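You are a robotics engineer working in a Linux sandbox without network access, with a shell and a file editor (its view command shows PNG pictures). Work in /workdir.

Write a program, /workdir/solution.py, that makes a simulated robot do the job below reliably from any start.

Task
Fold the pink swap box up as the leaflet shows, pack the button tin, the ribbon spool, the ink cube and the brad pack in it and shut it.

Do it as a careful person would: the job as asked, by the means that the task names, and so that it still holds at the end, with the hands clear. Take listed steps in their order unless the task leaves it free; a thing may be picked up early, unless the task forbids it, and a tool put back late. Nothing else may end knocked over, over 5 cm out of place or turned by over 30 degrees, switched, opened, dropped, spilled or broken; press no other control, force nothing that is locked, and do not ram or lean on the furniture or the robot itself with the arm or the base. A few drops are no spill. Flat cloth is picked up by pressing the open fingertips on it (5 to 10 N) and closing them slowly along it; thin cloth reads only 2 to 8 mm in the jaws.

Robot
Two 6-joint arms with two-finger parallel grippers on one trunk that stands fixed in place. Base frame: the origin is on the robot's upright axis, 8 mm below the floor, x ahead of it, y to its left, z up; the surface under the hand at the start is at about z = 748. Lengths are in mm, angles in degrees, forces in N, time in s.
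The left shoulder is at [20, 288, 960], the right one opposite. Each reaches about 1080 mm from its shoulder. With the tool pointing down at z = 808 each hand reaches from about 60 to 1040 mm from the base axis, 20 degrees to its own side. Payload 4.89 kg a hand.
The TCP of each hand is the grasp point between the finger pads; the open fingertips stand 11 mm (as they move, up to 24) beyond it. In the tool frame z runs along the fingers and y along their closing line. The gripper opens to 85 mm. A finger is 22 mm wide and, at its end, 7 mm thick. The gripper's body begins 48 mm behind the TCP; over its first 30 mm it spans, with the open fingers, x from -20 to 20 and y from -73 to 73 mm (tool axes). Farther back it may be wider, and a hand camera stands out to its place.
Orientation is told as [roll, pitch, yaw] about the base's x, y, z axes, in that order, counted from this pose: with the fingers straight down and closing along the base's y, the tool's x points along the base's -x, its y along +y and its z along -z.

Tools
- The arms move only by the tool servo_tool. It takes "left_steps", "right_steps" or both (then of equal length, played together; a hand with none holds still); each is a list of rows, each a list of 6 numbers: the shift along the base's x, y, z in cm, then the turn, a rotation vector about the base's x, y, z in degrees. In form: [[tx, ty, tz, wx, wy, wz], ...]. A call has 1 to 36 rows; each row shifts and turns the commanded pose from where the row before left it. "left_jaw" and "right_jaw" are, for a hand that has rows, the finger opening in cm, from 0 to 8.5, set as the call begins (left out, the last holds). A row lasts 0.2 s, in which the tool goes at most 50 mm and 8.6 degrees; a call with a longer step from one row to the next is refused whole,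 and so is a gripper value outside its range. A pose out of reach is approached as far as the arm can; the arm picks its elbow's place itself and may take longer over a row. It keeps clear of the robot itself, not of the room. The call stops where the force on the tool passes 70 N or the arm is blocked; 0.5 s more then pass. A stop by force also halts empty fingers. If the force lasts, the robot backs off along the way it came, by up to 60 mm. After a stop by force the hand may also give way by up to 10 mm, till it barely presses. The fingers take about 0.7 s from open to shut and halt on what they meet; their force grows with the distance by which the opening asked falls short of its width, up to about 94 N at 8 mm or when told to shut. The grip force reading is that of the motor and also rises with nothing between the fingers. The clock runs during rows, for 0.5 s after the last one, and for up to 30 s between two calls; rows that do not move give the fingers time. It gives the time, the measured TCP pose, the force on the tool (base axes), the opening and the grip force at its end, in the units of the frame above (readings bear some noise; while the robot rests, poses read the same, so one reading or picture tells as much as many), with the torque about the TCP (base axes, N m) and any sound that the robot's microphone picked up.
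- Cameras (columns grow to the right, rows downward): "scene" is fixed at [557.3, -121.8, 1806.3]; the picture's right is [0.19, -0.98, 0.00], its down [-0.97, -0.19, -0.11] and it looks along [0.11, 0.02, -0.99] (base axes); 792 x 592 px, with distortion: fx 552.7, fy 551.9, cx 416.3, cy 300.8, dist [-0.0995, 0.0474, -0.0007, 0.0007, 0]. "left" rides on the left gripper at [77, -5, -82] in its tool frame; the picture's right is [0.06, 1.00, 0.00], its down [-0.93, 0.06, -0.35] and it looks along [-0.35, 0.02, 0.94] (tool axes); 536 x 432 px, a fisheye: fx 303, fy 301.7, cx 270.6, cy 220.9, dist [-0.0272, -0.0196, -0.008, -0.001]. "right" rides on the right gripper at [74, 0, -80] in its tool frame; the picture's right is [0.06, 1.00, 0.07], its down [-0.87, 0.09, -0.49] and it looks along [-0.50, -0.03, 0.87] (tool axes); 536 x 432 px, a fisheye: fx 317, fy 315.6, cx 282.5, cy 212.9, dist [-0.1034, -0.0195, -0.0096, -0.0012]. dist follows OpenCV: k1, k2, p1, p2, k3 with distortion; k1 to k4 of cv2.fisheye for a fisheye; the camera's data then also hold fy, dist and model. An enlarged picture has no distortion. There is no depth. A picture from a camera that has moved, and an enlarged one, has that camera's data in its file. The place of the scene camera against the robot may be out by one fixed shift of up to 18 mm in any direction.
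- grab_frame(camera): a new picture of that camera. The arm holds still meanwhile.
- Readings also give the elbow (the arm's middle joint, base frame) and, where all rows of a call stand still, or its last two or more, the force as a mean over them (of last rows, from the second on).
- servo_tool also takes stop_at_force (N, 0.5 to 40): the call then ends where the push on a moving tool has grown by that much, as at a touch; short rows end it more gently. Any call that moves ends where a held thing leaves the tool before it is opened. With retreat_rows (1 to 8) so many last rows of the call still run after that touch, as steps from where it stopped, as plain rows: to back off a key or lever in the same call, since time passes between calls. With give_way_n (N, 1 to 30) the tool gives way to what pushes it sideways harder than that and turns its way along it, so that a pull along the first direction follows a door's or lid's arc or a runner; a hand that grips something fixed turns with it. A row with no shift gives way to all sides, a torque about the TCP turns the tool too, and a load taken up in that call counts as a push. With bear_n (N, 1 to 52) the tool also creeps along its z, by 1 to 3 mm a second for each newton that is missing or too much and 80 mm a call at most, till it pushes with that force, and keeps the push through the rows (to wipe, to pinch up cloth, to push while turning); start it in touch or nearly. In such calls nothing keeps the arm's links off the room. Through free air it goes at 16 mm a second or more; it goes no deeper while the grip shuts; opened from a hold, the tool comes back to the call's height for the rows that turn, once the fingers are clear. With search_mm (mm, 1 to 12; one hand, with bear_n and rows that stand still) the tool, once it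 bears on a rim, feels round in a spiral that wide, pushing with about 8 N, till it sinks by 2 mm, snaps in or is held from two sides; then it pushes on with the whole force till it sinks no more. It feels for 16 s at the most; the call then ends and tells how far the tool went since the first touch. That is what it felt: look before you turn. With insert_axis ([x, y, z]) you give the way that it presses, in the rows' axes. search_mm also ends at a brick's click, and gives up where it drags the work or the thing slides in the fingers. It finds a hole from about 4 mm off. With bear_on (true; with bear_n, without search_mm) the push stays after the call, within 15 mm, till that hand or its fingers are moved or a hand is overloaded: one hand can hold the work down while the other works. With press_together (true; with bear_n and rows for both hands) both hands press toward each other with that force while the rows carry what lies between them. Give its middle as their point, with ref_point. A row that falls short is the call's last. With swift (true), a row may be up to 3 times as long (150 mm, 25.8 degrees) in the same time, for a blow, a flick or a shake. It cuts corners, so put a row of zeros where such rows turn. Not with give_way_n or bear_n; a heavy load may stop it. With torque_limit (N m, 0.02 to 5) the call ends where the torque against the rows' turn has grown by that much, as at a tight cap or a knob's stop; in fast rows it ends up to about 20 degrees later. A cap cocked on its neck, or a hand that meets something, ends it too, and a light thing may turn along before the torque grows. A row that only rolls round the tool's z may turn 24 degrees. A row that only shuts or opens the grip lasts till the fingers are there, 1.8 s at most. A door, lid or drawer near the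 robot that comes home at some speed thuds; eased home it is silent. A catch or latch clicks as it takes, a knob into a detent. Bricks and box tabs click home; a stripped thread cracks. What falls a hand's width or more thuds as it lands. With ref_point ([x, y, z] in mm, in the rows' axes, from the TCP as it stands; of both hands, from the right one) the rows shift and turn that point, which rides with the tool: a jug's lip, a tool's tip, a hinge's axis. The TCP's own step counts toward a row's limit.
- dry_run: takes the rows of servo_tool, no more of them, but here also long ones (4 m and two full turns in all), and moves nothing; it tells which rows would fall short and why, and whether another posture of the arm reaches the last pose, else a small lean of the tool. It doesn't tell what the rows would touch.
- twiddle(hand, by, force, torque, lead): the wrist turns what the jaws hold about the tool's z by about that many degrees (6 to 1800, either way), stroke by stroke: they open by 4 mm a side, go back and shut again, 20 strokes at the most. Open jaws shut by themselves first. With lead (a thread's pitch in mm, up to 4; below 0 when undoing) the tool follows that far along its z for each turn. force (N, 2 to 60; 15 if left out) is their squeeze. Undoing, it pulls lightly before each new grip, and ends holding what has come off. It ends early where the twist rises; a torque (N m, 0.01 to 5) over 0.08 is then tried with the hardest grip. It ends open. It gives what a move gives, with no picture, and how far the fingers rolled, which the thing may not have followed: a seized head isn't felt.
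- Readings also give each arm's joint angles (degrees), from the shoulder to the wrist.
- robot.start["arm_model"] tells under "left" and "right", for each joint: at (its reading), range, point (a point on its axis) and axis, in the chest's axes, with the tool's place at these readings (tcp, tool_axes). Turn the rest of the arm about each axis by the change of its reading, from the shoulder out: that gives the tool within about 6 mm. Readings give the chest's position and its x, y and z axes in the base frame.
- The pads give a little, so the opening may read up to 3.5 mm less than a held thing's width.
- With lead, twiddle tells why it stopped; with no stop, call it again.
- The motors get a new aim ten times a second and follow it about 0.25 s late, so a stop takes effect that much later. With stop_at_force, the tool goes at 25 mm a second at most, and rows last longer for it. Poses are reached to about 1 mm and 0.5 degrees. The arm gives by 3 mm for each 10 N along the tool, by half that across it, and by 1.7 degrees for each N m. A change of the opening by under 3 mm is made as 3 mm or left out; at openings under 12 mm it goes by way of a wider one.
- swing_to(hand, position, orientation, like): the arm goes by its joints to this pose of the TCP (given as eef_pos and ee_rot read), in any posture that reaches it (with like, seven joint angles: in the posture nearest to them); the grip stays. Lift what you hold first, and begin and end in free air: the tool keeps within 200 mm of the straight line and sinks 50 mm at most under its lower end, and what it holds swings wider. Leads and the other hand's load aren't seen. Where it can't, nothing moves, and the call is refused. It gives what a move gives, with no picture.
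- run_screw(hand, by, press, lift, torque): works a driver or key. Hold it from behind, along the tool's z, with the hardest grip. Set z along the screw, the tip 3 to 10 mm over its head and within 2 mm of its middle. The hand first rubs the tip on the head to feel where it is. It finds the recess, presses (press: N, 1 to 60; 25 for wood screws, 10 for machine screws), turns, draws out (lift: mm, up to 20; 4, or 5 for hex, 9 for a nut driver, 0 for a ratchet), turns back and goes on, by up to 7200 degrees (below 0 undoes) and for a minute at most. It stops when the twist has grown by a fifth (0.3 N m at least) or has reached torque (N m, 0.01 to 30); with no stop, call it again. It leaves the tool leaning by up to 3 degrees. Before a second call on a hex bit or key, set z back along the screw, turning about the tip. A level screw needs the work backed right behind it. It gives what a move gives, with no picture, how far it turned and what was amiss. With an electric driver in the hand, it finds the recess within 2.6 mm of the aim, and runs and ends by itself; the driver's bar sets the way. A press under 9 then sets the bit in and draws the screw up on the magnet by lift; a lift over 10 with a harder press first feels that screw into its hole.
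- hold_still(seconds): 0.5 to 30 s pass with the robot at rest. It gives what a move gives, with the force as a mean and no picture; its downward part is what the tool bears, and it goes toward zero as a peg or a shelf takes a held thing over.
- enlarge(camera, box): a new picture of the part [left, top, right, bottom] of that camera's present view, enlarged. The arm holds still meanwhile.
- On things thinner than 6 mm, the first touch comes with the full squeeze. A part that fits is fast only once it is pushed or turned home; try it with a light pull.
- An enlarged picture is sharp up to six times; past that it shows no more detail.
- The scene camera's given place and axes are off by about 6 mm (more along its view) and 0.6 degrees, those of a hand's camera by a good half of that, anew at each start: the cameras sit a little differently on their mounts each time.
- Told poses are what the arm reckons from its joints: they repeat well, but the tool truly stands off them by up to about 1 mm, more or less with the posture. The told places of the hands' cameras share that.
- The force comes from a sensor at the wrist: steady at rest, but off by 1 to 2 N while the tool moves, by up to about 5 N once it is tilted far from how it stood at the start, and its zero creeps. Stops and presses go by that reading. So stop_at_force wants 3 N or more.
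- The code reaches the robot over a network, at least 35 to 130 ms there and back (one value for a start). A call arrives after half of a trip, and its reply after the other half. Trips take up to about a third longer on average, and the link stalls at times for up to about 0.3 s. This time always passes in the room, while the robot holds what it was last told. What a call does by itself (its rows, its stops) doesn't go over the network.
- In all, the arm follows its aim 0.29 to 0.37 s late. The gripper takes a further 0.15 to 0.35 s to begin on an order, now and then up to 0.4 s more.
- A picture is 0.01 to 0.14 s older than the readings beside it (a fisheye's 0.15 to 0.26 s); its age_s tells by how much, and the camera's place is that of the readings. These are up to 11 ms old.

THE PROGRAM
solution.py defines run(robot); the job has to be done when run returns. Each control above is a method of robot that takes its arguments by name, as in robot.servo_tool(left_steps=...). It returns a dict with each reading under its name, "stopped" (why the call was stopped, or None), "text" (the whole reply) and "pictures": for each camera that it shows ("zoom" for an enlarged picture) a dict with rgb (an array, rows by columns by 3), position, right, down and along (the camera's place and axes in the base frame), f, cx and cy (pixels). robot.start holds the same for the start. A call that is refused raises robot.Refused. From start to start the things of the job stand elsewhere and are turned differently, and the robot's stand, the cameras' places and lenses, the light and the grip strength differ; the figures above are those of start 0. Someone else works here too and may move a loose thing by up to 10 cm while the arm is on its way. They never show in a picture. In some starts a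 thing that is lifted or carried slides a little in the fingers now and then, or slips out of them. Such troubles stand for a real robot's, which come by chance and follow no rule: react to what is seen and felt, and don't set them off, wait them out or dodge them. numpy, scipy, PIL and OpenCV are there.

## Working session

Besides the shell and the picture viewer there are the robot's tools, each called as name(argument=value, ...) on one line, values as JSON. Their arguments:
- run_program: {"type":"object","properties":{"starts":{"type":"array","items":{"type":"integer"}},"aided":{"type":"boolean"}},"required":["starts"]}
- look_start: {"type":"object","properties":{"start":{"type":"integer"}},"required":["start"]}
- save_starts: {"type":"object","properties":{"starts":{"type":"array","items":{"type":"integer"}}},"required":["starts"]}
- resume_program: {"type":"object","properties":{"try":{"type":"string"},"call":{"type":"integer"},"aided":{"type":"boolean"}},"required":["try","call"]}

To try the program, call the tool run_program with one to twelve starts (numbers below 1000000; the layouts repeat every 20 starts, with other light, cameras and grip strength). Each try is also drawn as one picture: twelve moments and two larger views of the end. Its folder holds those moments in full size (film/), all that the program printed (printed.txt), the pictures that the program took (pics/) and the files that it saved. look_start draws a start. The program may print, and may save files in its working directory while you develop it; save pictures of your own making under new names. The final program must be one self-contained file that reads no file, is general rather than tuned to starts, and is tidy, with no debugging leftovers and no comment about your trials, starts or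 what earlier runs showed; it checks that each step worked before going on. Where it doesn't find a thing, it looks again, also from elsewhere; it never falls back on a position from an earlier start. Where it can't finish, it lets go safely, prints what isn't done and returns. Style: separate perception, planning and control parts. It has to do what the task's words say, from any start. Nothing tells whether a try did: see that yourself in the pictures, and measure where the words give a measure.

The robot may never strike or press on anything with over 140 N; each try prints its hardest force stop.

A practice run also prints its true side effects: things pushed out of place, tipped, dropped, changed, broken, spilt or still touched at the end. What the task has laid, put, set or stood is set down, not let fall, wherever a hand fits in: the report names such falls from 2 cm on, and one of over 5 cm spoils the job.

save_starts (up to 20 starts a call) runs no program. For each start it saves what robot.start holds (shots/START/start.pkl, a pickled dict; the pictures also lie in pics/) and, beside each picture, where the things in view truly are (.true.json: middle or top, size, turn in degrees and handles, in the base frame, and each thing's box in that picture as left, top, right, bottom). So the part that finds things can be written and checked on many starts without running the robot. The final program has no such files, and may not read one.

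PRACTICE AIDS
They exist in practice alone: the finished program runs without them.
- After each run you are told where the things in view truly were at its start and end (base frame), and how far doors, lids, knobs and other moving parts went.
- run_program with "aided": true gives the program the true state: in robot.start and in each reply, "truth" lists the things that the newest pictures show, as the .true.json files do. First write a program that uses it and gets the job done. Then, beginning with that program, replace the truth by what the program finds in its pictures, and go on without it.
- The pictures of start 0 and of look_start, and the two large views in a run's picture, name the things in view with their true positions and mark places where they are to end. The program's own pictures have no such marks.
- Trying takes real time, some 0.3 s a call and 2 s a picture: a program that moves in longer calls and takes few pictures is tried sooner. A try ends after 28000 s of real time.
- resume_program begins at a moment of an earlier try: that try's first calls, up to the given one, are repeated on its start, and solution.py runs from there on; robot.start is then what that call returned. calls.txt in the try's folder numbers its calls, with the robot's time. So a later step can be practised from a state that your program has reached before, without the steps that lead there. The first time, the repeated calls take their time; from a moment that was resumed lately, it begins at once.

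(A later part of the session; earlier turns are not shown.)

```bash
cd /workdir && cat src/20_see.py
```

```text
# ======================================================================================
# Perception: pictures
# ======================================================================================

PINKWARD = np.array([3.0, 1.7], np.float32)


class View:
    """One picture, with the camera's place and the parts of the arms that may hide things."""

    def __init__(self, camera, picture, balls, mounts):
        self.camera, self.picture, self.balls, self.mounts = camera, picture, balls, mounts
        self.rgb = cv2.GaussianBlur(picture["rgb"].astype(np.float32), (0, 0), 0.7)
        self.told = np.eye(4)
        self.told[:3] = np.column_stack([picture[key] for key in ("right", "down", "along", "position")])
        self.clear = self.unmasked()
        self.chroma, self.pink, self.pinkness = chroma(self.rgb), None, None

    @property
    def pose(self):
        """The told pose, put right by what has been found out about this camera's mount."""
        error = self.mounts[self.camera].reshape(2, 3)
        move, spin = error @ self.told[:3, :3] if self.camera == "scene" else error
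        return self.told @ shift(*move) @ turn(spin)

    def project(self, points):
        x, y, z = np.moveaxis(carry(inverse(self.pose), points), -1, 0)
        lens, spread = self.picture, np.maximum(np.hypot(x, y), 1e-9)
        k = np.zeros(5) if lens.get("dist") is None else lens["dist"]
        angle = np.arctan2(spread, z)
        if lens.get("model") == "fisheye":
            scale = np.where(angle < 1.1, angle * np.polyval([*k[3::-1], 1], angle ** 2), 9) / spread
            u, v = x * scale, y * scale
        else:
            x, y = (np.tan(np.minimum(angle, 1.2)) / spread * part for part in (x, y))
            square = x * x + y * y
            scale = np.polyval([k[4], k[1], k[0], 1], np.minimum(square, 1.3))
            u = x * scale + 2 * k[2] * x * y + k[3] * (square + 2 * x * x)
            v = y * scale + 2 * k[3] * x * y + k[2] * (square + 2 * y * y)
        return np.stack([lens["f"] * u + lens["cx"], (lens.get("fy") or lens["f"]) * v + lens["cy"]], axis=-1)

    def unmasked(self):
        """1 where the picture shows the room, 0 where it shows the robot or the lens's dark rim."""
        clear = np.ones(self.rgb.shape[:2], np.float32)
        ring = np.arange(0, 360, 15)[:, None]
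        if self.picture.get("model") == "fisheye":
            rim = self.project(carry(self.pose, sin(54) * (cos(ring) * X + sin(ring) * Y) + cos(54) * Z))
            clear = cv2.fillPoly(0 * clear, [rim.astype(np.int32)], 1.0)
        eye = self.pose[:3, 3]
        for centre, radius in zip(*self.balls):
            sight = unit(centre - eye)
            if np.linalg.norm(centre - eye) > 2 * radius and sight @ self.pose[:3, 2] > 0.3:
                side = unit(np.cross(sight, self.pose[:3, 0]))
                rim = self.project(centre + (radius + 3) * (cos(ring) * side + sin(ring) * np.cross(sight, side)))
                cv2.fillPoly(clear, [np.clip(rim, -5000, 5000).astype(np.int32)], 0.0)
        return clear

    def sample(self, image, points):
        pixels = self.project(points).astype(np.float32)
        shape = pixels.shape[:-1] + image.shape[2:]
        if not pixels.size:
            return np.zeros(shape)
        return cv2.remap(image, pixels.reshape(len(pixels), -1, 2), None, cv2.INTER_LINEAR).reshape(shape)

    def shows(self, points):
        return self.sample(self.clear, points) > 0.99

    def tell_pink(self, pink):
        self.pink, self.pinkness = pink, np.clip(1 + (self.chroma - pink) @ PINKWARD, 0, 1)

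    def cast(self, points, height):
        """Where the lines of sight through the points meet a level plane."""
        eye = self.pose[:3, 3]
        return eye + (points - eye) * (height - eye[2]) / np.minimum(points[..., 2:] - eye[2], -20)


def level_grid(centre, half, cell):
    """Points on a level square about a centre; the first index runs along x, the second along y."""
    x, y = np.meshgrid(*2 * [np.arange(-half, half + cell / 2, cell)], indexing="ij")
    return np.stack([x, y, 0 * x], axis=-1) + centre


def chroma(rgb):
    """Redness and blueness, which hardly change with the brightness."""
    logs = np.log(rgb + 6)
    return np.stack([logs[..., 0] - logs[..., 1], logs[..., 2] - logs[..., 1]], axis=-1)


def blur(image, cells):
    return cv2.GaussianBlur(image.astype(np.float32), (0, 0), cells)


def correlate(image, kernel):
    return cv2.filter2D(image.astype(np.float32), -1, kernel.astype(np.float32),
                        borderType=cv2.BORDER_CONSTANT)


def peak(image):
    return np.unravel_index(image.argmax(), image.shape)
```

```bash
cd /workdir && cat src/21_seebox.py src/22_seethings.py
```

```text
# ======================================================================================
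# Perception: the box
# ======================================================================================
# The card's faces are pink and its cut edges grey, so the model is fitted to the lines
# along which pink ends.

SURE = 0.55
Rim = namedtuple("Rim", "flat outward cut")
Marks = namedtuple("Marks", "panel flat place across along")


def panel_rim(name, stride=8.0):
    corners = np.pad(PANELS[name].outline, ((0, 0), (0, 1)))
    flat, outward = [], []
    for start, end in zip(corners, np.roll(corners, -1, axis=0)):
        count = int(np.linalg.norm(end - start) / stride)
        flat += [start + (end - start) * (k + 0.5) / count for k in range(count)]
        outward += [np.cross(unit(end - start), Z)] * count
    flat, outward = np.array(flat), np.array(outward)
    joined = [other for other in PANELS if other == PANELS[name].parent or name == PANELS[other].parent]
    crease = np.any([on_panel(other, flat + outward) for other in joined], axis=0)
    return Rim(flat + outward * crease[:, None], outward, ~crease)


RIMS = {name: panel_rim(name) for name in PANELS}


def family(names):
    """The panels and all that hang on them."""
    children = [name for name in PANELS if PANELS[name].parent in names and name not in names]
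    return family([*names, *children]) if children else list(names)


def first_hit(sheets, eye, points):
    """How far behind each point its line of sight first meets card; infinite if it meets none."""
    depth = np.full(len(points), np.inf)
    for name, sheet in sheets.items():
        start, ends = carry(inverse(sheet), eye), carry(inverse(sheet), points)
        part = start[2] / (start[2] - ends[:, 2] + 1e-9)
        hit = on_panel(name, start + part[:, None] * (ends - start)) & (part > 0)
        depth = np.where(hit, np.minimum(depth, part), depth)
    return (depth - 1) * np.linalg.norm(points - eye, axis=1)


def rim_marks(sheets, eye):
    """Marks round the faces that a camera sees, and how wide the cut edge beside each looks."""
    parts = []
    for name, sheet in sheets.items():
        rim = RIMS[name]
        flat = rim.flat + Z * CARD / 2 * np.sign((eye - sheet[:3, 3]) @ sheet[:3, 2])
        place, outward = carry(sheet, flat), rim.outward @ sheet[:3, :3].T
        sight, along = unit(place - eye), np.cross(sheet[:3, 2], outward)
        across = unit(np.cross(along, sight))
        face = (across * outward).sum(axis=1, keepdims=True)
        edge = -CARD * rim.cut * (sight * outward).sum(axis=1)
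        columns = np.full(len(flat), list(PANELS).index(name)), flat, place, across * np.sign(face), along, edge
        parts.append([column[np.abs(face[:, 0]) > 0.1] for column in columns])
    *columns, edge = map(np.concatenate, zip(*parts))
    return Marks(*columns), edge


def visible_marks(box, view, names):
    """The marks of these panels which nothing hides and beyond which no pink follows."""
    sheets, eye = {name: box.sheet(name) for name in PANELS}, view.pose[:3, 3]
    marks, edge = rim_marks({name: sheets[name] for name in names}, eye)
    inner, outer = marks.place - 2.5 * marks.across, marks.place + 4 * marks.across
    within, beyond = first_hit(sheets, eye, np.vstack([inner, outer])).reshape(2, -1)
    keep = (within > -8) & (np.isinf(beyond) | (beyond > 0) & (edge > 1.5))
    keep &= view.shows(inner) & view.shows(outer)
    return Marks(*(column[keep] for column in marks))


def edge_offsets(view, marks, reach):
    """How far from each mark the pink ends, and how plainly."""
    offsets = np.arange(-reach - 2, reach + 2.1, 0.5)
    probes = (marks.place[:, None, None] + offsets[:, None] * marks.across[:, None, None]
              + np.array([-3, -1, 1, 3])[:, None, None] * marks.along[:, None, None])
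    profile = view.sample(view.pinkness, probes).mean(axis=1)
    fall = -8 * ndimage.gaussian_filter1d(profile, 2.0, order=1, mode="nearest")
    best = (fall * np.exp(-0.5 * (offsets / reach) ** 2))[:, 1:-1].argmax(axis=1)
    before, top, after = (fall[np.arange(len(best)), best + k] for k in range(3))
    fraction = np.clip(0.5 * (after - before) / np.maximum(2 * top - before - after, 1e-6), -2, 2)
    return offsets[best + 1] + 0.5 * fraction, top


class BoxFit:
    """Fits the box's place and folds, and on request the cameras' mounts, to some views."""

    def __init__(self, box, views, folds=(), names=PANELS, height=0.05, mounts=()):
        self.box, self.views, self.names = box.moved(), views, names
        self.folds, self.cameras = list(folds), list(mounts)
        loose = {"scene": [8.0, 8.0, 10.0, 0.6, 0.6, 0.6]}
        self.slack = np.hstack([[50, 50, height, 20], [15] * len(folds)]
                               + [loose.get(camera, [3.5] * 3 + [0.35] * 3) for camera in self.cameras])
        known = [box.place, [box.folds[name] for name in folds]]
        self.values = np.hstack(known + [views[0].mounts[camera] for camera in self.cameras])
        self.prior = np.hstack(known + [np.zeros(6)] * len(self.cameras))

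    def apply(self, values):
        self.box.place, folds, mounts = np.split(values, [4, 4 + len(self.folds)])
        self.box.folds.update(zip(self.folds, folds))
        self.views[0].mounts.update(zip(self.cameras, mounts.reshape(-1, 6)))

    def misses(self, values, matches):
        self.apply(values)
        sheets = np.array([self.box.sheet(name) for name in PANELS])
        misses = []
        for view, marks, target, normal in matches:
            sheet = sheets[marks.panel]
            place = np.einsum("kij,kj->ki", sheet[:, :3, :3], marks.flat) + sheet[:, :3, 3]
            misses.append(((view.project(place) - target) * normal).sum(axis=1))
        return np.concatenate(misses)

    def step(self, reach):
        matches, plain = [], []
        for view in self.views:
            marks = visible_marks(self.box, view, self.names)
            offset, fall = edge_offsets(view, marks, reach)
            pixel = view.project(marks.place)
            normal = view.project(marks.place + marks.across) - pixel
            matches.append((view, marks, pixel + offset[:, None] * normal,
                            normal / (normal ** 2).sum(axis=1, keepdims=True)))
            plain.append(np.clip(4 * fall - 0.5, 0, 1))
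        miss = self.misses(self.values, matches)
        slopes = np.array([self.misses(self.values + nudge, matches) - miss
                           for nudge in 0.01 * np.eye(len(self.values))]) / 0.01
        weighted = slopes * np.concatenate(plain) / (1 + (3 * miss / reach) ** 2) / 4
        self.values = self.values - np.linalg.solve(
            weighted @ slopes.T + np.diag(self.slack ** -2.0),
            weighted @ miss + (self.values - self.prior) / self.slack ** 2)
        self.apply(self.values)

    def run(self, reaches=(8, 5, 3, 3)):
        for reach in reaches:
            self.step(reach)
        return self.box


def agreement(box, views, names=PANELS):
    """The share of these panels' rims at which the pictures show the pink to end."""
    found = [edge_offsets(view, visible_marks(box, view, names), 4) for view in views]
    offset, fall = map(np.concatenate, zip(*found))
    return ((np.abs(offset) < 2.5) & (fall > 0.15)).sum() / (len(fall) + 3)


def rim_scores(sheets, view, probe):
    """For each shape that some panels may take, how plainly the pink ends at their rims."""
    scores = 0.0
    for name, sheet in sheets.items():
        axes, normal = sheet[:, :3, :3].transpose(0, 2, 1), sheet[:, None, :3, 2]
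        middle, outward = RIMS[name].flat @ axes + sheet[:, None, :3, 3], RIMS[name].outward @ axes
        sight = middle - view.pose[:3, 3]
        side = -np.sign((sight * normal).sum(axis=-1, keepdims=True))
        across = side * unit(np.cross(sight, np.cross(normal, outward)))
        place = middle + side * normal * CARD / 2
        inner, outer = place - (probe + 0.5) * across, place + probe * across
        fall = view.sample(view.pinkness, inner) - view.sample(view.pinkness, outer)
        scores += (fall * view.shows(place)).sum(axis=1)
    return scores


def cover_scores(box, sheets, view, shrink=4):
    """For each shape that some panels may take, the area of pink less other colours that they add."""
    def outlines(name, sheet):
        rim = np.pad(along_outline(PANELS[name].outline, 60.0), ((0, 0), (0, 1)))
        pixels = view.project(rim @ sheet[:, :3, :3].transpose(0, 2, 1) + sheet[:, None, :3, 3])
        return np.rint(np.clip(pixels, -4000, 4000) / shrink).astype(np.int32)

    def filled(polygons):
        mask = np.zeros(gain.shape, np.float32)
        for polygon in polygons:
            cv2.fillPoly(mask, [polygon], 1.0)
        return mask

    gain = ((2 * view.pinkness - 1) * view.clear)[::shrink, ::shrink]
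    gain = gain * (1 - filled(outlines(name, box.sheet(name)[None])[0] for name in PANELS if name not in sheets))
    cell = shrink * np.linalg.norm(view.pose[:3, 3] - box.place[:3]) / view.picture["f"]
    shapes = zip(*(outlines(name, sheet) for name, sheet in sheets.items()))
    return cell ** 2 * np.array([np.vdot(gain, filled(polygons)) for polygons in shapes])


def scan_folds(box, views, ranges):
    """Try out all the given fold angles and keep those which agree best with the pictures."""
    names = family(ranges)
    extent = max(sum(PANELS[name].length for name in names if name not in WINGS + EARS), 50)
    probe = max(1.5, extent * np.radians(max(angles.step for angles in ranges.values())) / 2)
    shapes = [box.folded(dict(zip(ranges, angles))) for angles in itertools.product(*ranges.values())]
    sheets = {name: np.array([shape.sheet(name) for shape in shapes]) for name in names}
    scores = sum(rim_scores(sheets, view, probe) + cover_scores(box, sheets, view) / 100 for view in views)
    return shapes[scores.argmax()]


def lid_fold(box, views):
    """The fold of a nearly shut lid: that at which all views agree best on where its label is."""
    label = level_grid(PANEL_POINTS["lid"].mean(axis=0) - CARD / 2 * Z, 64, 1.5)

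    def likeness(fold):
        points = carry(box.folded({"lid": fold}).sheet("lid"), label)
        prints = [(view.sample(view.pinkness, points) - 0.5) * view.shows(points) for view in views]
        return sum(np.vdot(*pair) for pair in itertools.combinations(prints, 2))

    return max(range(60, 102), key=likeness)


def search_box(box, views, half, yaws, cell=4.0):
    """Find the box in its present shape anywhere within half of its place."""
    grid = level_grid(box.place[:3], half + 340, cell)
    fields = []
    for view in views:
        slope = np.array(np.gradient(blur(view.sample(view.chroma @ PINKWARD, grid), 1.5)))
        slope *= ndimage.binary_erosion(view.shows(grid), iterations=3) / np.hypot(np.hypot(*slope), 0.1)
        fields.append(-blur(np.gradient(slope[0], axis=0) + np.gradient(slope[1], axis=1), 1.0))
    best = -np.inf, box
    for yaw in yaws:
        shape, score = box.moved(yaw=yaw), 0.0
        for view, field in zip(views, fields):
            shadow = np.zeros((181, 181), np.float32)
            for name, panel in PANELS.items():
                corners = view.cast(carry(shape.sheet(name), np.pad(panel.outline, ((0, 0), (0, 1)))), box.place[2])
                cv2.fillPoly(shadow, [np.rint((corners - box.place[:3])[:, 1::-1] / cell + 90).astype(np.int32)], 1.0)
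            score = score + correlate(field, shadow)
        if score.max() > best[0]:
            best = score.max(), shape.moved(*(grid[peak(score)] - box.place[:3])[:2])
    return best[1]


def track_box(box, views, scans=(), settled=()):
    """Bring the model up to date; None if the box is lost.

    The scans give the folds that may have changed much; the settled ones cannot have changed.
    """
    loose = family([name for ranges in scans for name in ranges])
    firm = [name for name in PANELS if name not in loose]
    found = BoxFit(box, views, names=firm).run((10, 6, 3))
    if agreement(found, views, firm) < SURE:
        found = BoxFit(search_box(box, views, 140, range(-60, 61, 4)), views, names=firm).run((10, 6, 3))
        if agreement(found, views, firm) < SURE:
            return None
    for ranges in scans:
        found = scan_folds(found, views, ranges)
    bent = [name for name, fold in found.folds.items() if abs(fold) > 10 or name in loose]
    return BoxFit(found, views, [name for name in bent if name not in settled]).run()


# ======================================================================================
# Perception: the supplies, their board and the leaflet
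# ======================================================================================
# A tint is a chroma less that of the card in the same camera, which cancels the colour cast.

Kind = namedtuple("Kind", "tint cover round width length")
Item = namedtuple("Item", "name place yaw")
ITEM_HEIGHT, BOARD = 19.5, 6.0
SUPPLIES = {
    "button tin": Kind((-0.27, -0.14), 0.65, True, 46.0, 46.0),
    "ribbon spool": Kind((0.50, -0.22), 0.25, True, 42.0, 42.0),
    "ink cube": Kind((0.14, 0.62), 0.5, False, 34.5, 34.5),
    "brad pack": Kind((-0.80, -0.45), 0.5, False, 34.0, 52.0),
}
OTHER_TINTS = (0.0, 0.0), (0.22, 0.04), (-0.14, -0.27), (-0.15, -0.45), (0.05, -0.35)


def colour_masks(tints):
    """For each supply, where its tint is the nearest of all known ones."""
    known = np.array([kind.tint for kind in SUPPLIES.values()] + list(OTHER_TINTS), np.float32)
    nearest = ((tints[..., None, :] - known) ** 2).sum(axis=-1).argmin(axis=-1)
    return {name: nearest == index for index, name in enumerate(SUPPLIES)}


def roundness(rgb, diameter, cell):
    """How well edges on all sides of each cell make up a circle of about this size."""
    dx, dy = np.gradient(blur(np.log(rgb + 6), 1.0 / cell), cell, axis=(0, 1))
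    power = (dx * dx + dy * dy).sum(axis=-1) + 0.04 ** 2
    straight, skew = (dx * dx - dy * dy).sum(axis=-1) / power, (2 * dx * dy).sum(axis=-1) / power
    x, y, _ = np.moveaxis(level_grid(np.zeros(3), 30, cell), -1, 0)
    bearing, best = atan2(y, x), 0.0
    for radius in diameter * np.array([0.37, 0.41, 0.45, 0.49, 0.53]):
        arcs = [np.exp(-0.5 * ((np.hypot(x, y) - radius) / 1.1) ** 2) * (cos(bearing - middle) > 0.8)
                for middle in range(0, 360, 45)]
        parts = np.array([correlate(straight, arc * cos(2 * bearing) / arc.sum())
                          + correlate(skew, arc * sin(2 * bearing) / arc.sum()) for arc in arcs])
        best = np.maximum(best, parts.mean(axis=0) - parts.std(axis=0))
    return best


def find_item(view, name, centre, half):
    """Look for a supply whose foot is about level with the centre; None if it isn't seen."""
    kind, cell = SUPPLIES[name], 1.0 if half < 200 else 1.5
    rise = ITEM_HEIGHT * Z * (1.0 if kind.round else 0.5)
    grid = level_grid(centre + rise, half + 30, cell)
    coloured = colour_masks(blur(view.sample(view.chroma, grid), 1.0) - view.pink)[name]
    seen = ndimage.minimum_filter(view.shows(grid), int(kind.length / cell), mode="constant")
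    share = ndimage.uniform_filter(coloured.astype(np.float32), int(0.75 * kind.width / cell)) * seen
    if kind.round:
        score = roundness(view.sample(view.rgb, grid), kind.width, cell) * (share > kind.cover)
        return Item(name, grid[peak(score)] - rise, 0.0) if score.max() > 0.3 else None
    if share.max() < kind.cover:
        return None
    patch = ndimage.binary_opening(coloured, iterations=2)
    patch &= np.linalg.norm(grid - grid[peak(share)], axis=-1) < 0.9 * kind.length
    middle, (length, width), yaw = cv2.minAreaRect(grid[patch][:, :2].astype(np.float32))
    return Item(name, np.array([*middle, centre[2]]), yaw + 90 * (width > length))


def item_points(item):
    """Points round a supply's top edge."""
    kind = SUPPLIES[item.name]
    square = along_outline([(1, 1, 0), (-1, 1, 0), (-1, -1, 0), (1, -1, 0)], 0.3)
    rim = (circle(1.0) if kind.round else square) * (kind.length / 2, kind.width / 2, 0)
    return carry(shift(*item.place) @ turn(Z, item.yaw), rim + ITEM_HEIGHT * Z)


def hull(points):
    """The convex outline of points on the table, anticlockwise."""
    return cv2.convexHull(np.ascontiguousarray(points[:, :2], np.float32))[:, 0].astype(float)


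def ground_under(view, box, spots, reach=65.0):
    """The outline of the plain surface on which some spots are seen."""
    grid = level_grid((*spots.mean(axis=0)[:2], box.place[2]), 330, 3.0)
    around = carry(box.pose, circle(1.0) * (220, 320, 0) + 70 * Y)
    wood = np.median(view.sample(view.rgb, around)[view.shows(around)], axis=0)
    rgb, seen, away = blur(view.sample(view.rgb, grid), 1.0), view.shows(grid), outside(hull(spots), grid)
    looks = np.dstack([chroma(rgb), 0.15 * np.log(rgb[..., 1] + 6)])
    near = looks[seen & (away < 8)]
    ground = np.median(near[near[:, 2] > np.median(near[:, 2])], axis=0)
    table = np.append(chroma(wood), 0.15 * np.log(wood[1] + 6))
    like = np.linalg.norm(looks - ground, axis=-1) < 0.8 * np.linalg.norm(looks - table, axis=-1)
    like = ndimage.binary_closing(like & seen & (away < reach), iterations=2)
    parts = ndimage.label(ndimage.binary_opening(like, iterations=3) | (away < 8))[0]
    return hull(grid[parts == parts[peak(-away)]])


def find_leaflet(view, box):
    """The outline of the leaflet's lower part, found by its flock of pink drawings."""
    grid = level_grid(box.place[:3], 660, 3.0)
    card = cKDTree(view.cast(box.points(), box.place[2]))
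    pink = (view.sample(view.pinkness, grid) > 0.7) & view.shows(grid)
    parts = ndimage.label(ndimage.binary_opening(ndimage.binary_closing(pink)))[0]
    patches = [grid[parts == k] for k in np.flatnonzero(np.abs(np.bincount(parts.ravel()) - 900) < 760)]
    patches = [patch for patch in patches if card.query(patch.mean(axis=0))[0] > 20]
    if not patches:
        return None
    middles = np.array([patch.mean(axis=0) for patch in patches])
    linked = np.linalg.matrix_power(np.linalg.norm(middles - middles[:, None], axis=-1) < 175, 6)
    flock = np.flatnonzero(linked[linked.sum(axis=1).argmax()])
    return ground_under(view, box, np.vstack([patches[k] for k in flock])) if len(flock) > 1 else None


def find_board(view, box, items):
    spots = np.vstack([item_points(item) for item in items])
    middle = np.mean([item.place for item in items], axis=0)
    return hull(np.vstack([ground_under(view, box, spots), (middle + circle(90.0))[:, :2]]))
```

```bash
cd /workdir && cat src/30_routes.py
```

```text
# ======================================================================================
# Planning: the fingers' routes
# ======================================================================================
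# A route maps names to legs in the order in which they run. Creases spring back by about
# two fifths, so each one is bent well past square and held there for some seconds.

Leg = namedtuple("Leg", "poses gap stride swing dwell push limit", defaults=(45.0, 8.0, 0.0, 0.0, 0.0))
ACROSS = turn(Z, 90)
UPRIGHT = {"back wall": 90.0, "lid": 0.0}
LID_AT_REST = {"back wall": 25.0, "lid": 12.0, "flap": 68.0}
TUCK = steps(60.0, 76.0, 2.0)
SLOTS = dict(zip(SUPPLIES, itertools.product((-1, 1), (-25.0, 39.0))))


def touch(frame, point, facing=np.eye(4), spot=(0.0, 0.0, 0.0), gap=0.0):
    """The tool pose that puts a spot of the fingers on a point of the frame.

    The spot is counted from the middle of the fingertips, with y along the closing line and z
    toward the wrist; facing turns these axes against the frame's.
    """
    return frame @ shift(*point) @ facing @ shift(-spot[0], -spot[1], fingertip(gap) - spot[2]) @ DOWN


def above(pose, height):
    return shift(z=height) @ pose


def behind(pose, distance):
    return pose @ shift(z=-distance)


def sweep(hinge, facing, radius, angles, along=0.0):
    """Poses in which the shut fingertips push a panel's outer face round its hinge."""
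    poses = []
    for angle in angles:
        panel = hinge @ turn(Y, -angle)
        corner = np.clip(5 * facing[:3, :3].T @ panel[:3, 2], -1, 1) * (HALF_WIDTH, THICKNESS, 0)
        poses.append(touch(np.eye(4), carry(panel, (radius, along, -CARD / 2)), facing, corner))
    return poses


def bearing_of(frame):
    return turn(Z, atan2(frame[1, 0], frame[0, 0]))


def walk_route(floor, length, gap, roll, hand):
    """Get a flat edge off the table: one finger rubs it up, the other takes it over from below.

    Returns the legs and a function that places the second finger's corner in the hinge's plane.
    """
    half, skew, push = gap / 2 + THICKNESS, 5.0 * 74 / (gap + 14), 4.5
    rise = 2 * half * sin(roll) + 0.6
    edge = np.sqrt(length ** 2 - rise ** 2) - push

    def pose(point, yaw, tip, finger, up=0.0):
        facing = turn(Z, hand * yaw) @ turn(X, hand * tip)
        return touch(floor, point, facing, (-HALF_WIDTH, hand * finger * half, up), gap)

    def first(out, height, yaw=skew, tip=0.0):
        return pose((out, hand * half, height), yaw, tip, 1)

    def second(out, height, up=0.0, level=False):
        return pose((out, spot[1], height), *((0, 0) if level else (-skew, roll)), -1, up)

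    spot = edge, hand * half * (1 - 2 * cos(roll)), 0.6
    return {
        "near": Leg([first(length + 5, 95), first(length + 5, 6)], gap),
        "land": Leg([first(length + 5, -2)] * 2, gap, 3.0, push=3.5),
        "slide": Leg([first(length - push, -2)] * 2, gap, 3.0, push=7.0),
        "rub": Leg([first(edge, rise, skew, roll), first(edge, rise, 0, roll), second(edge, 0.6)],
                   gap, 4.0, 2.5),
    }, second


def side_routes(box, name, bend, dwell):
    hinge, fold = box.hinge(name), box.folds[name]
    floor, facing = hinge @ shift(z=-CARD / 2), bearing_of(hinge)
    ahead = sweep(hinge, facing, 40, steps(max(30, fold - 25), bend, 16))
    back = sweep(hinge, facing, 40, steps(bend - 17, 70, 20))
    finish = {"bend": Leg(ahead, 0.0, dwell=dwell), "leave": Leg(back + [above(back[-1], 60)], 0.0)}
    beside = touch(floor, (60, 0, 10))
    if fold > 20:
        yield {"near": Leg([above(beside, 85), beside], 0.0), **finish}
        return
    for hand in (1, -1):
        route, finger = walk_route(floor, PANELS[name].length, 60.0, 4.5, hand)
        arc = [finger(46 * cos(angle), 46 * sin(angle) - 5) for angle in (20, 30, 45, 60)]
        yield {**route, "raise": Leg(arc, 60.0, 8.0), "regrip": Leg([beside] * 2, 0.0), **finish}


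def ear_routes(box, name, bend):
    """Sweep an upright ear round with the flank of the shut fingers.

    Its tip must not dip into the creases under it, so the side is first eased outward, and the
    fingers push low down and climb as they go.
    """
    side = PANELS[name].parent
    hinge = box.folded({side: 90.0}).hinge(name)
    end = -np.sign(hinge[2, 1])

    def easing(facing, angle):
        return touch(np.eye(4), carry(box.hinge(side) @ turn(Y, -angle), (42, 62 * end, 12)), facing)

    def pushing(facing, angle):
        ear = hinge @ turn(Y, -angle)
        height = np.interp(angle, (-60, 0, 100), (16, 8, 28))
        flank = 12.5 + (50 - height) * max(facing[:3, 2] @ ear[:3, 2], 0)
        return touch(np.eye(4), carry(ear, (45, -height * end, -CARD / 2 - flank)), facing)

    for (lean, toward), yaw in itertools.product(((18, 40), (18, 0), (18, 75), (8, 30), (0, 0)), (0, 90)):
        facing = bearing_of(box.hinge(side)) @ tilt(lean, toward * end) @ turn(Z, yaw)
        ease = [easing(facing, angle) for angle in (112, 80, 86)]
        ahead = [pushing(facing, angle) for angle in steps(box.folds[name] - 22, bend, 16)]
        back = [pushing(facing, angle) for angle in steps(bend - 20, 68, 25)]
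        yield {"near": Leg([above(ease[0], 60), *ease, above(ease[-1], 28), above(ahead[0], 58), ahead[0]], 0.0, 30.0),
               "bend": Leg(ahead[1:], 0.0, dwell=5.0, limit=12.0),
               "leave": Leg(back + [above(back[-1], 70)], 0.0)}


def front_raise_routes(box):
    floor = box.hinge("front wall") @ shift(z=-CARD / 2)
    over = [(53.5, 74), (30.5, 86), (2.5, 90), (-21.5, 84), (-35.5, 70), (-40.5, 56)]
    for hand in (1, -1):
        route, finger = walk_route(floor, 104.0, 42.0, 8.0, hand)
        arc = [finger(*point) for point in ((93.5, 14), (86.5, 28), (76.5, 48))]
        roll = [finger(*point, level=True) for point in over]
        yield {**route,
               "raise": Leg(arc + roll, 42.0, 12.0, 4.0, 3.0),
               "leave": Leg(roll[-2:0:-1] + [finger(70, 80, level=True), finger(75, 125, level=True)],
                            42.0, 22.0)}


def front_lock_routes(box):
    """Roll the wall top and the inner wall over the ears, and clasp them with the tabs over their slots.

    The tabs would wedge on the base under a plain squeeze, so the hand rocks to lift them on.
    """
    def astride(out, height, lean=0.0, gap=0.0):
        return touch(box.hinge("front wall"), (out, aside, height - CARD / 2), tilt(lean) @ ACROSS,
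                     (0, gap / 2, 0), gap)

    def spot(wall, over):
        top = min(97, max(over / 2, over - 10))
        out, height = box.folded(dict(zip(FRONT, (wall, top, over - top)))).reach("inner wall", 35)
        return out + CARD / 2 * sin(wall + over), height - 0.5

    def clasping(over, lean):
        out, height = spot(90, over)
        gap = (1 - out) / cos(lean) + 30 * max(-sin(lean), 0)
        return Leg([astride(out + 1, height, lean, gap)] * 2, gap)

    for aside in (-30, 30):
        bends = (45, 42), (60, 55), (75, 70), (88, 85), (90, 100), (90, 112)
        if box.folds["front wall"] > 80:
            bends = bends[-1:]
            near = Leg([above(astride(*spot(*bends[0]), 20, 52), 110)], 52.0)
        elif box.folds["inner wall"] < 30:
            out = 45 + max(box.reach("inner wall")[0], 0)
            near = Leg([astride(out, height, 20, 52) for height in (135, 78)], 52.0)
        else:
            way, bends = ((-5, 145), (-5, 76), (-57, 75)), bends[3:]
            near = Leg([astride(*point, 32, 70) for point in way], 70.0, 15.0)
        rock = zip(np.linspace(-9, -4, 11), np.clip(np.linspace(-13, 13, 11), -9, 8))
        yield {"near": near,
               "roll": Leg([astride(*spot(*bend), 20, 52) for bend in bends], 52.0, 10.0),
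               "turn": clasping(132, 6),
               "clasp": clasping(150, -8),
               "rock": Leg([astride(out, 24, lean) for out, lean in rock] + [astride(-3.3, 23)], 0.0),
               "squeeze": Leg([astride(-3.3, 23)] * 2, 0.0),
               "ease": Leg([astride(-3.3, 23)] * 5, 9.0),
               "open": Leg([astride(out, 23) for out in (-3.3, -3.3, -3.3, -12, -20)], OPEN),
               "leave": Leg([astride(-20, 135)], OPEN, 25.0)}


def back_routes(box):
    floor = box.hinge("back wall") @ shift(z=-CARD / 2)
    way = ((8, 243), (15, 244.5), (25, 246), (35, 247), (50, 248), (65, 248), (76, 245), (85, 240),
           (93, 236))
    for hand in (1, -1):
        route, finger = walk_route(floor, 245.8, 60.0, 12.0, hand)
        arc = [finger(radius * cos(angle), radius * sin(angle), 14) for angle, radius in way]
        yield {**route,
               "raise": Leg(arc, 60.0, 20.0, 4.0, 2.0),
               "leave": Leg(arc[-2:3:-1] + [finger(215, 140), finger(245, 150), finger(245, 220)], 60.0)}


def lid_routes(box):
    """Push the half-raised lid upright with one open finger and pinch it from above."""
    hinge = box.hinge("back wall")
    out, height = box.reach("flap")
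    rest, radius = atan2(height, out), np.hypot(out, height)

    def hooking(angle, clear=0.0):
        return touch(hinge, (radius * cos(angle) + clear, 0, radius * sin(angle)), ACROSS, (0, -OPEN / 2, 25), OPEN)

    hold = touch(hinge, (0, 0, 181), ACROSS)
    yield {"near": Leg([above(hooking(rest, 14), 75), hooking(rest, 14)], OPEN),
           "raise": Leg([hooking(angle) for angle in steps(rest, 80, 8)], OPEN, 25.0),
           "narrow": Leg([above(hold, 35)] * 3, 16.0, 4.0),
           "lower": Leg([hold], 16.0, 12.0),
           "pinch": Leg([hold] * 3, 0.0)}


def slide_routes(box, move):
    """Take the box by a raised side and slide it over the table."""
    for name, lean in itertools.product(SIDES, (0, 20, -20)):
        if box.folds[name] > 75:
            start = touch(box.hinge(name), (0, 0, 28), tilt(lean, 90) @ ACROSS)
            end = shift(*move) @ start
            yield {"near": Leg([above(start, 90), start], 40.0, 30.0),
                   "pinch": Leg([start] * 3, 0.0),
                   "slide": Leg([end], 0.0, 15.0),
                   "open": Leg([end] * 3, 40.0),
                   "leave": Leg([above(end, 90)], 40.0)}


def spin_leg(box, pose, yaw, move):
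    """Slide the held box, then turn it about the middle of its base."""
    grip = inverse(box.pose) @ pose
    return Leg([box.moved(*move[:2], part).pose @ grip for part in steps(0, yaw, 7.9)], 0.0, 15.0)


def wing_routes(box, name, bend):
    hinge = box.hinge(name)
    for lean in (55, 65):
        facing = bearing_of(hinge) @ tilt(lean) @ ACROSS
        ahead = sweep(hinge, facing, 34, steps(box.folds[name] - 25, bend, 16))
        back = sweep(hinge, facing, 34, steps(bend - 20, 70, 25))
        yield {"near": Leg([behind(ahead[0], 90), ahead[0]], 0.0),
               "bend": Leg(ahead[1:], 0.0, dwell=5.0),
               "leave": Leg(back + [behind(back[-1], 110)], 0.0)}


def flap_bend_route(box, pose):
    """Slide the pinch up from the lid to the flap and break the flap's crease by swinging the lid back."""
    names, pinch = ("back wall", "lid", "flap"), above(pose, 36)
    grip = inverse(box.sheet("flap")) @ pinch

    def swing(first, last):
        return [box.folded(dict(zip(names, folds))).sheet("flap") @ grip
                for folds in np.linspace(first, last, 14)]

    bent, eased = (8, 16, 118), (64, 16, 60)
    back = swing(bent, eased)[1::2] + swing(eased, (36, 16, 66))[4::3]
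    return {"loosen": Leg([pose] * 2, 12.0),
            "slide": Leg([pinch], 12.0, 12.0),
            "pinch": Leg([pinch] * 3, 0.0),
            "bend": Leg(swing([box.folds[name] for name in names], bent), 0.0, dwell=4.0),
            "back": Leg(back, 0.0),
            "open": Leg(back[-1:] * 2, 60.0),
            "leave": Leg([behind(back[-1], 80)], 60.0)}


def shut_routes(box):
    """Swing the lid over with one open finger, so that the other comes to stand behind the back wall."""
    back, hinge = box.hinge("back wall"), box.folded(UPRIGHT).hinge("lid")
    out, height = box.reach("lid")
    rest, radius, span = atan2(height, out), np.hypot(out, height), OPEN + THICKNESS

    def hooking(angle, clear=0.0):
        point = radius * cos(angle) + clear, 0, radius * sin(angle)
        return touch(back, point, tilt(15) @ ACROSS, (0, OPEN / 2 + 12, 24), OPEN)

    def pushing(fold, reach=None):
        lean = np.interp(fold, (0, TUCK[0], 90), (15, 38, 9))
        reach = reach or (span * cos(lean) - 3) / sin(fold)
        point = carry(inverse(back) @ hinge @ turn(Y, -fold), (reach, 0, -CARD / 2))
        return touch(back, point, tilt(lean) @ ACROSS, (0, OPEN / 2 + THICKNESS, 0), OPEN)

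    rise = [hooking(angle) for angle in np.arange(rest, 86, 9)]
    over = [pushing(fold, 128 - 0.7 * fold) for fold in steps(max(5, rest - 85), TUCK[0] - 8, 8)]
    down = [pushing(fold) for fold in steps(TUCK[-1], 90, 3)]
    yield {"near": Leg([above(hooking(rest, 18), 110), hooking(rest, 18)], OPEN),
           "swing": Leg(rise + over + [pushing(TUCK[0])], OPEN, 22.0),
           "enter": Leg([pushing(fold) for fold in TUCK], OPEN),
           "down": Leg(down, OPEN),
           "leave": Leg([shift(*(out * back[:3, 0] + up * Z)) @ down[-1] for out, up in ((8, 25), (90, 130))],
                        OPEN, 30.0)}


def tuck_route(box, hold):
    """From its hold on the front wall, the other hand bends the flap in and leads it behind that wall."""
    facing = hold @ DOWN
    facing[:3, 3] = 0
    aside = carry(inverse(box.pose) @ hold, (0, 0, fingertip(0)))[0]

    def pushing(lid, flaps):
        return sweep(box.folded({"back wall": 88.5, "lid": lid + 1.5}).hinge("flap"), facing, 27, flaps, -aside)

    lead = [pushing(lid, [124])[0] for lid in TUCK]
    press = touch(box.pose, (aside, -52, 53), turn(Z, -box.place[3]) @ facing)
    away = shift(*(-22 * box.pose[:3, 1] + 12 * Z)) @ lead[-1]
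    return {"near": Leg([behind(hold, 30), behind(hold, 70), *pushing(TUCK[0], [box.folds["flap"] - 25])], 0.0),
            "bend": Leg(pushing(TUCK[0], steps(box.folds["flap"] - 10, 124, 10)), 0.0),
            "enter": Leg(lead, 0.0),
            "away": Leg([away, above(away, 35)], 0.0, 15.0),
            "press": Leg([above(press, 30), above(press, 8), above(press, 3), above(press, -3)], 0.0, 30.0),
            "leave": Leg([above(press, 10), behind(press, 120)], 0.0)}


def base_holds(box, bearings=range(0, 360, 45)):
    """Poses in which shut fingertips stand on the base, leaning toward one of the bearings."""
    grid = itertools.product((-42, 0, 42), (-36, 0, 36), (18, 28, 38), bearings, range(0, 360, 90))
    return np.array([touch(box.pose, (x, y, CARD + sin(lean) * (THICKNESS if roll % 180 else HALF_WIDTH)),
                           turn(Z, toward) @ tilt(lean) @ turn(Z, roll))
                     for x, y, lean, toward, roll in grid])


def tab_press(box, hold):
    """A hold on the base, moved to the wall top at the end toward which the hand leans."""
    local = inverse(box.pose) @ hold
    x, y, _ = carry(local, fingertip(0) * Z)
    return box.pose @ shift(-62 * np.sign(local[0, 2]) - x, -76 - y, 50.2) @ local


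def wall_holds(box):
    """Poses in which the end of the shut fingers bears on the front wall's outer top edge."""
    grid = itertools.product((-20, 0, 20), (30, 36), (0, 180))
    return np.array([touch(box.pose, (x, -83, 53), turn(Z, -90) @ tilt(lean) @ ACROSS, (0, -2, 0)) @ turn(Z, roll)
                     for x, lean, roll in grid])


def slot(box, name):
    """Where a supply is to stand in the box, clear of the wings and the flap."""
    side, row = SLOTS[name]
    return box.pose @ shift(side * (52 - SUPPLIES[name].width / 2), row, CARD)


def grips(box, item):
    """Pairs of poses in which to take a supply and to set it down in its slot."""
    kind = SUPPLIES[item.name]
    turns = range(0, 360, 30 if kind.round else 90 if kind.width == kind.length else 180)
    for cant, lean, yaw, facing in itertools.product((0, 10, -10), (0, 13, -13, 26, -26), turns, (90, 270)):
        grip = touch(np.eye(4), (0, 0, 3.5 + HALF_WIDTH * abs(sin(lean))), tilt(lean), gap=kind.width)
        take = shift(*item.place) @ turn(Z, item.yaw + yaw) @ turn(X, cant) @ grip
        yield above(take, 30 * abs(sin(cant))), slot(box, item.name) @ turn(Z, facing) @ grip
```

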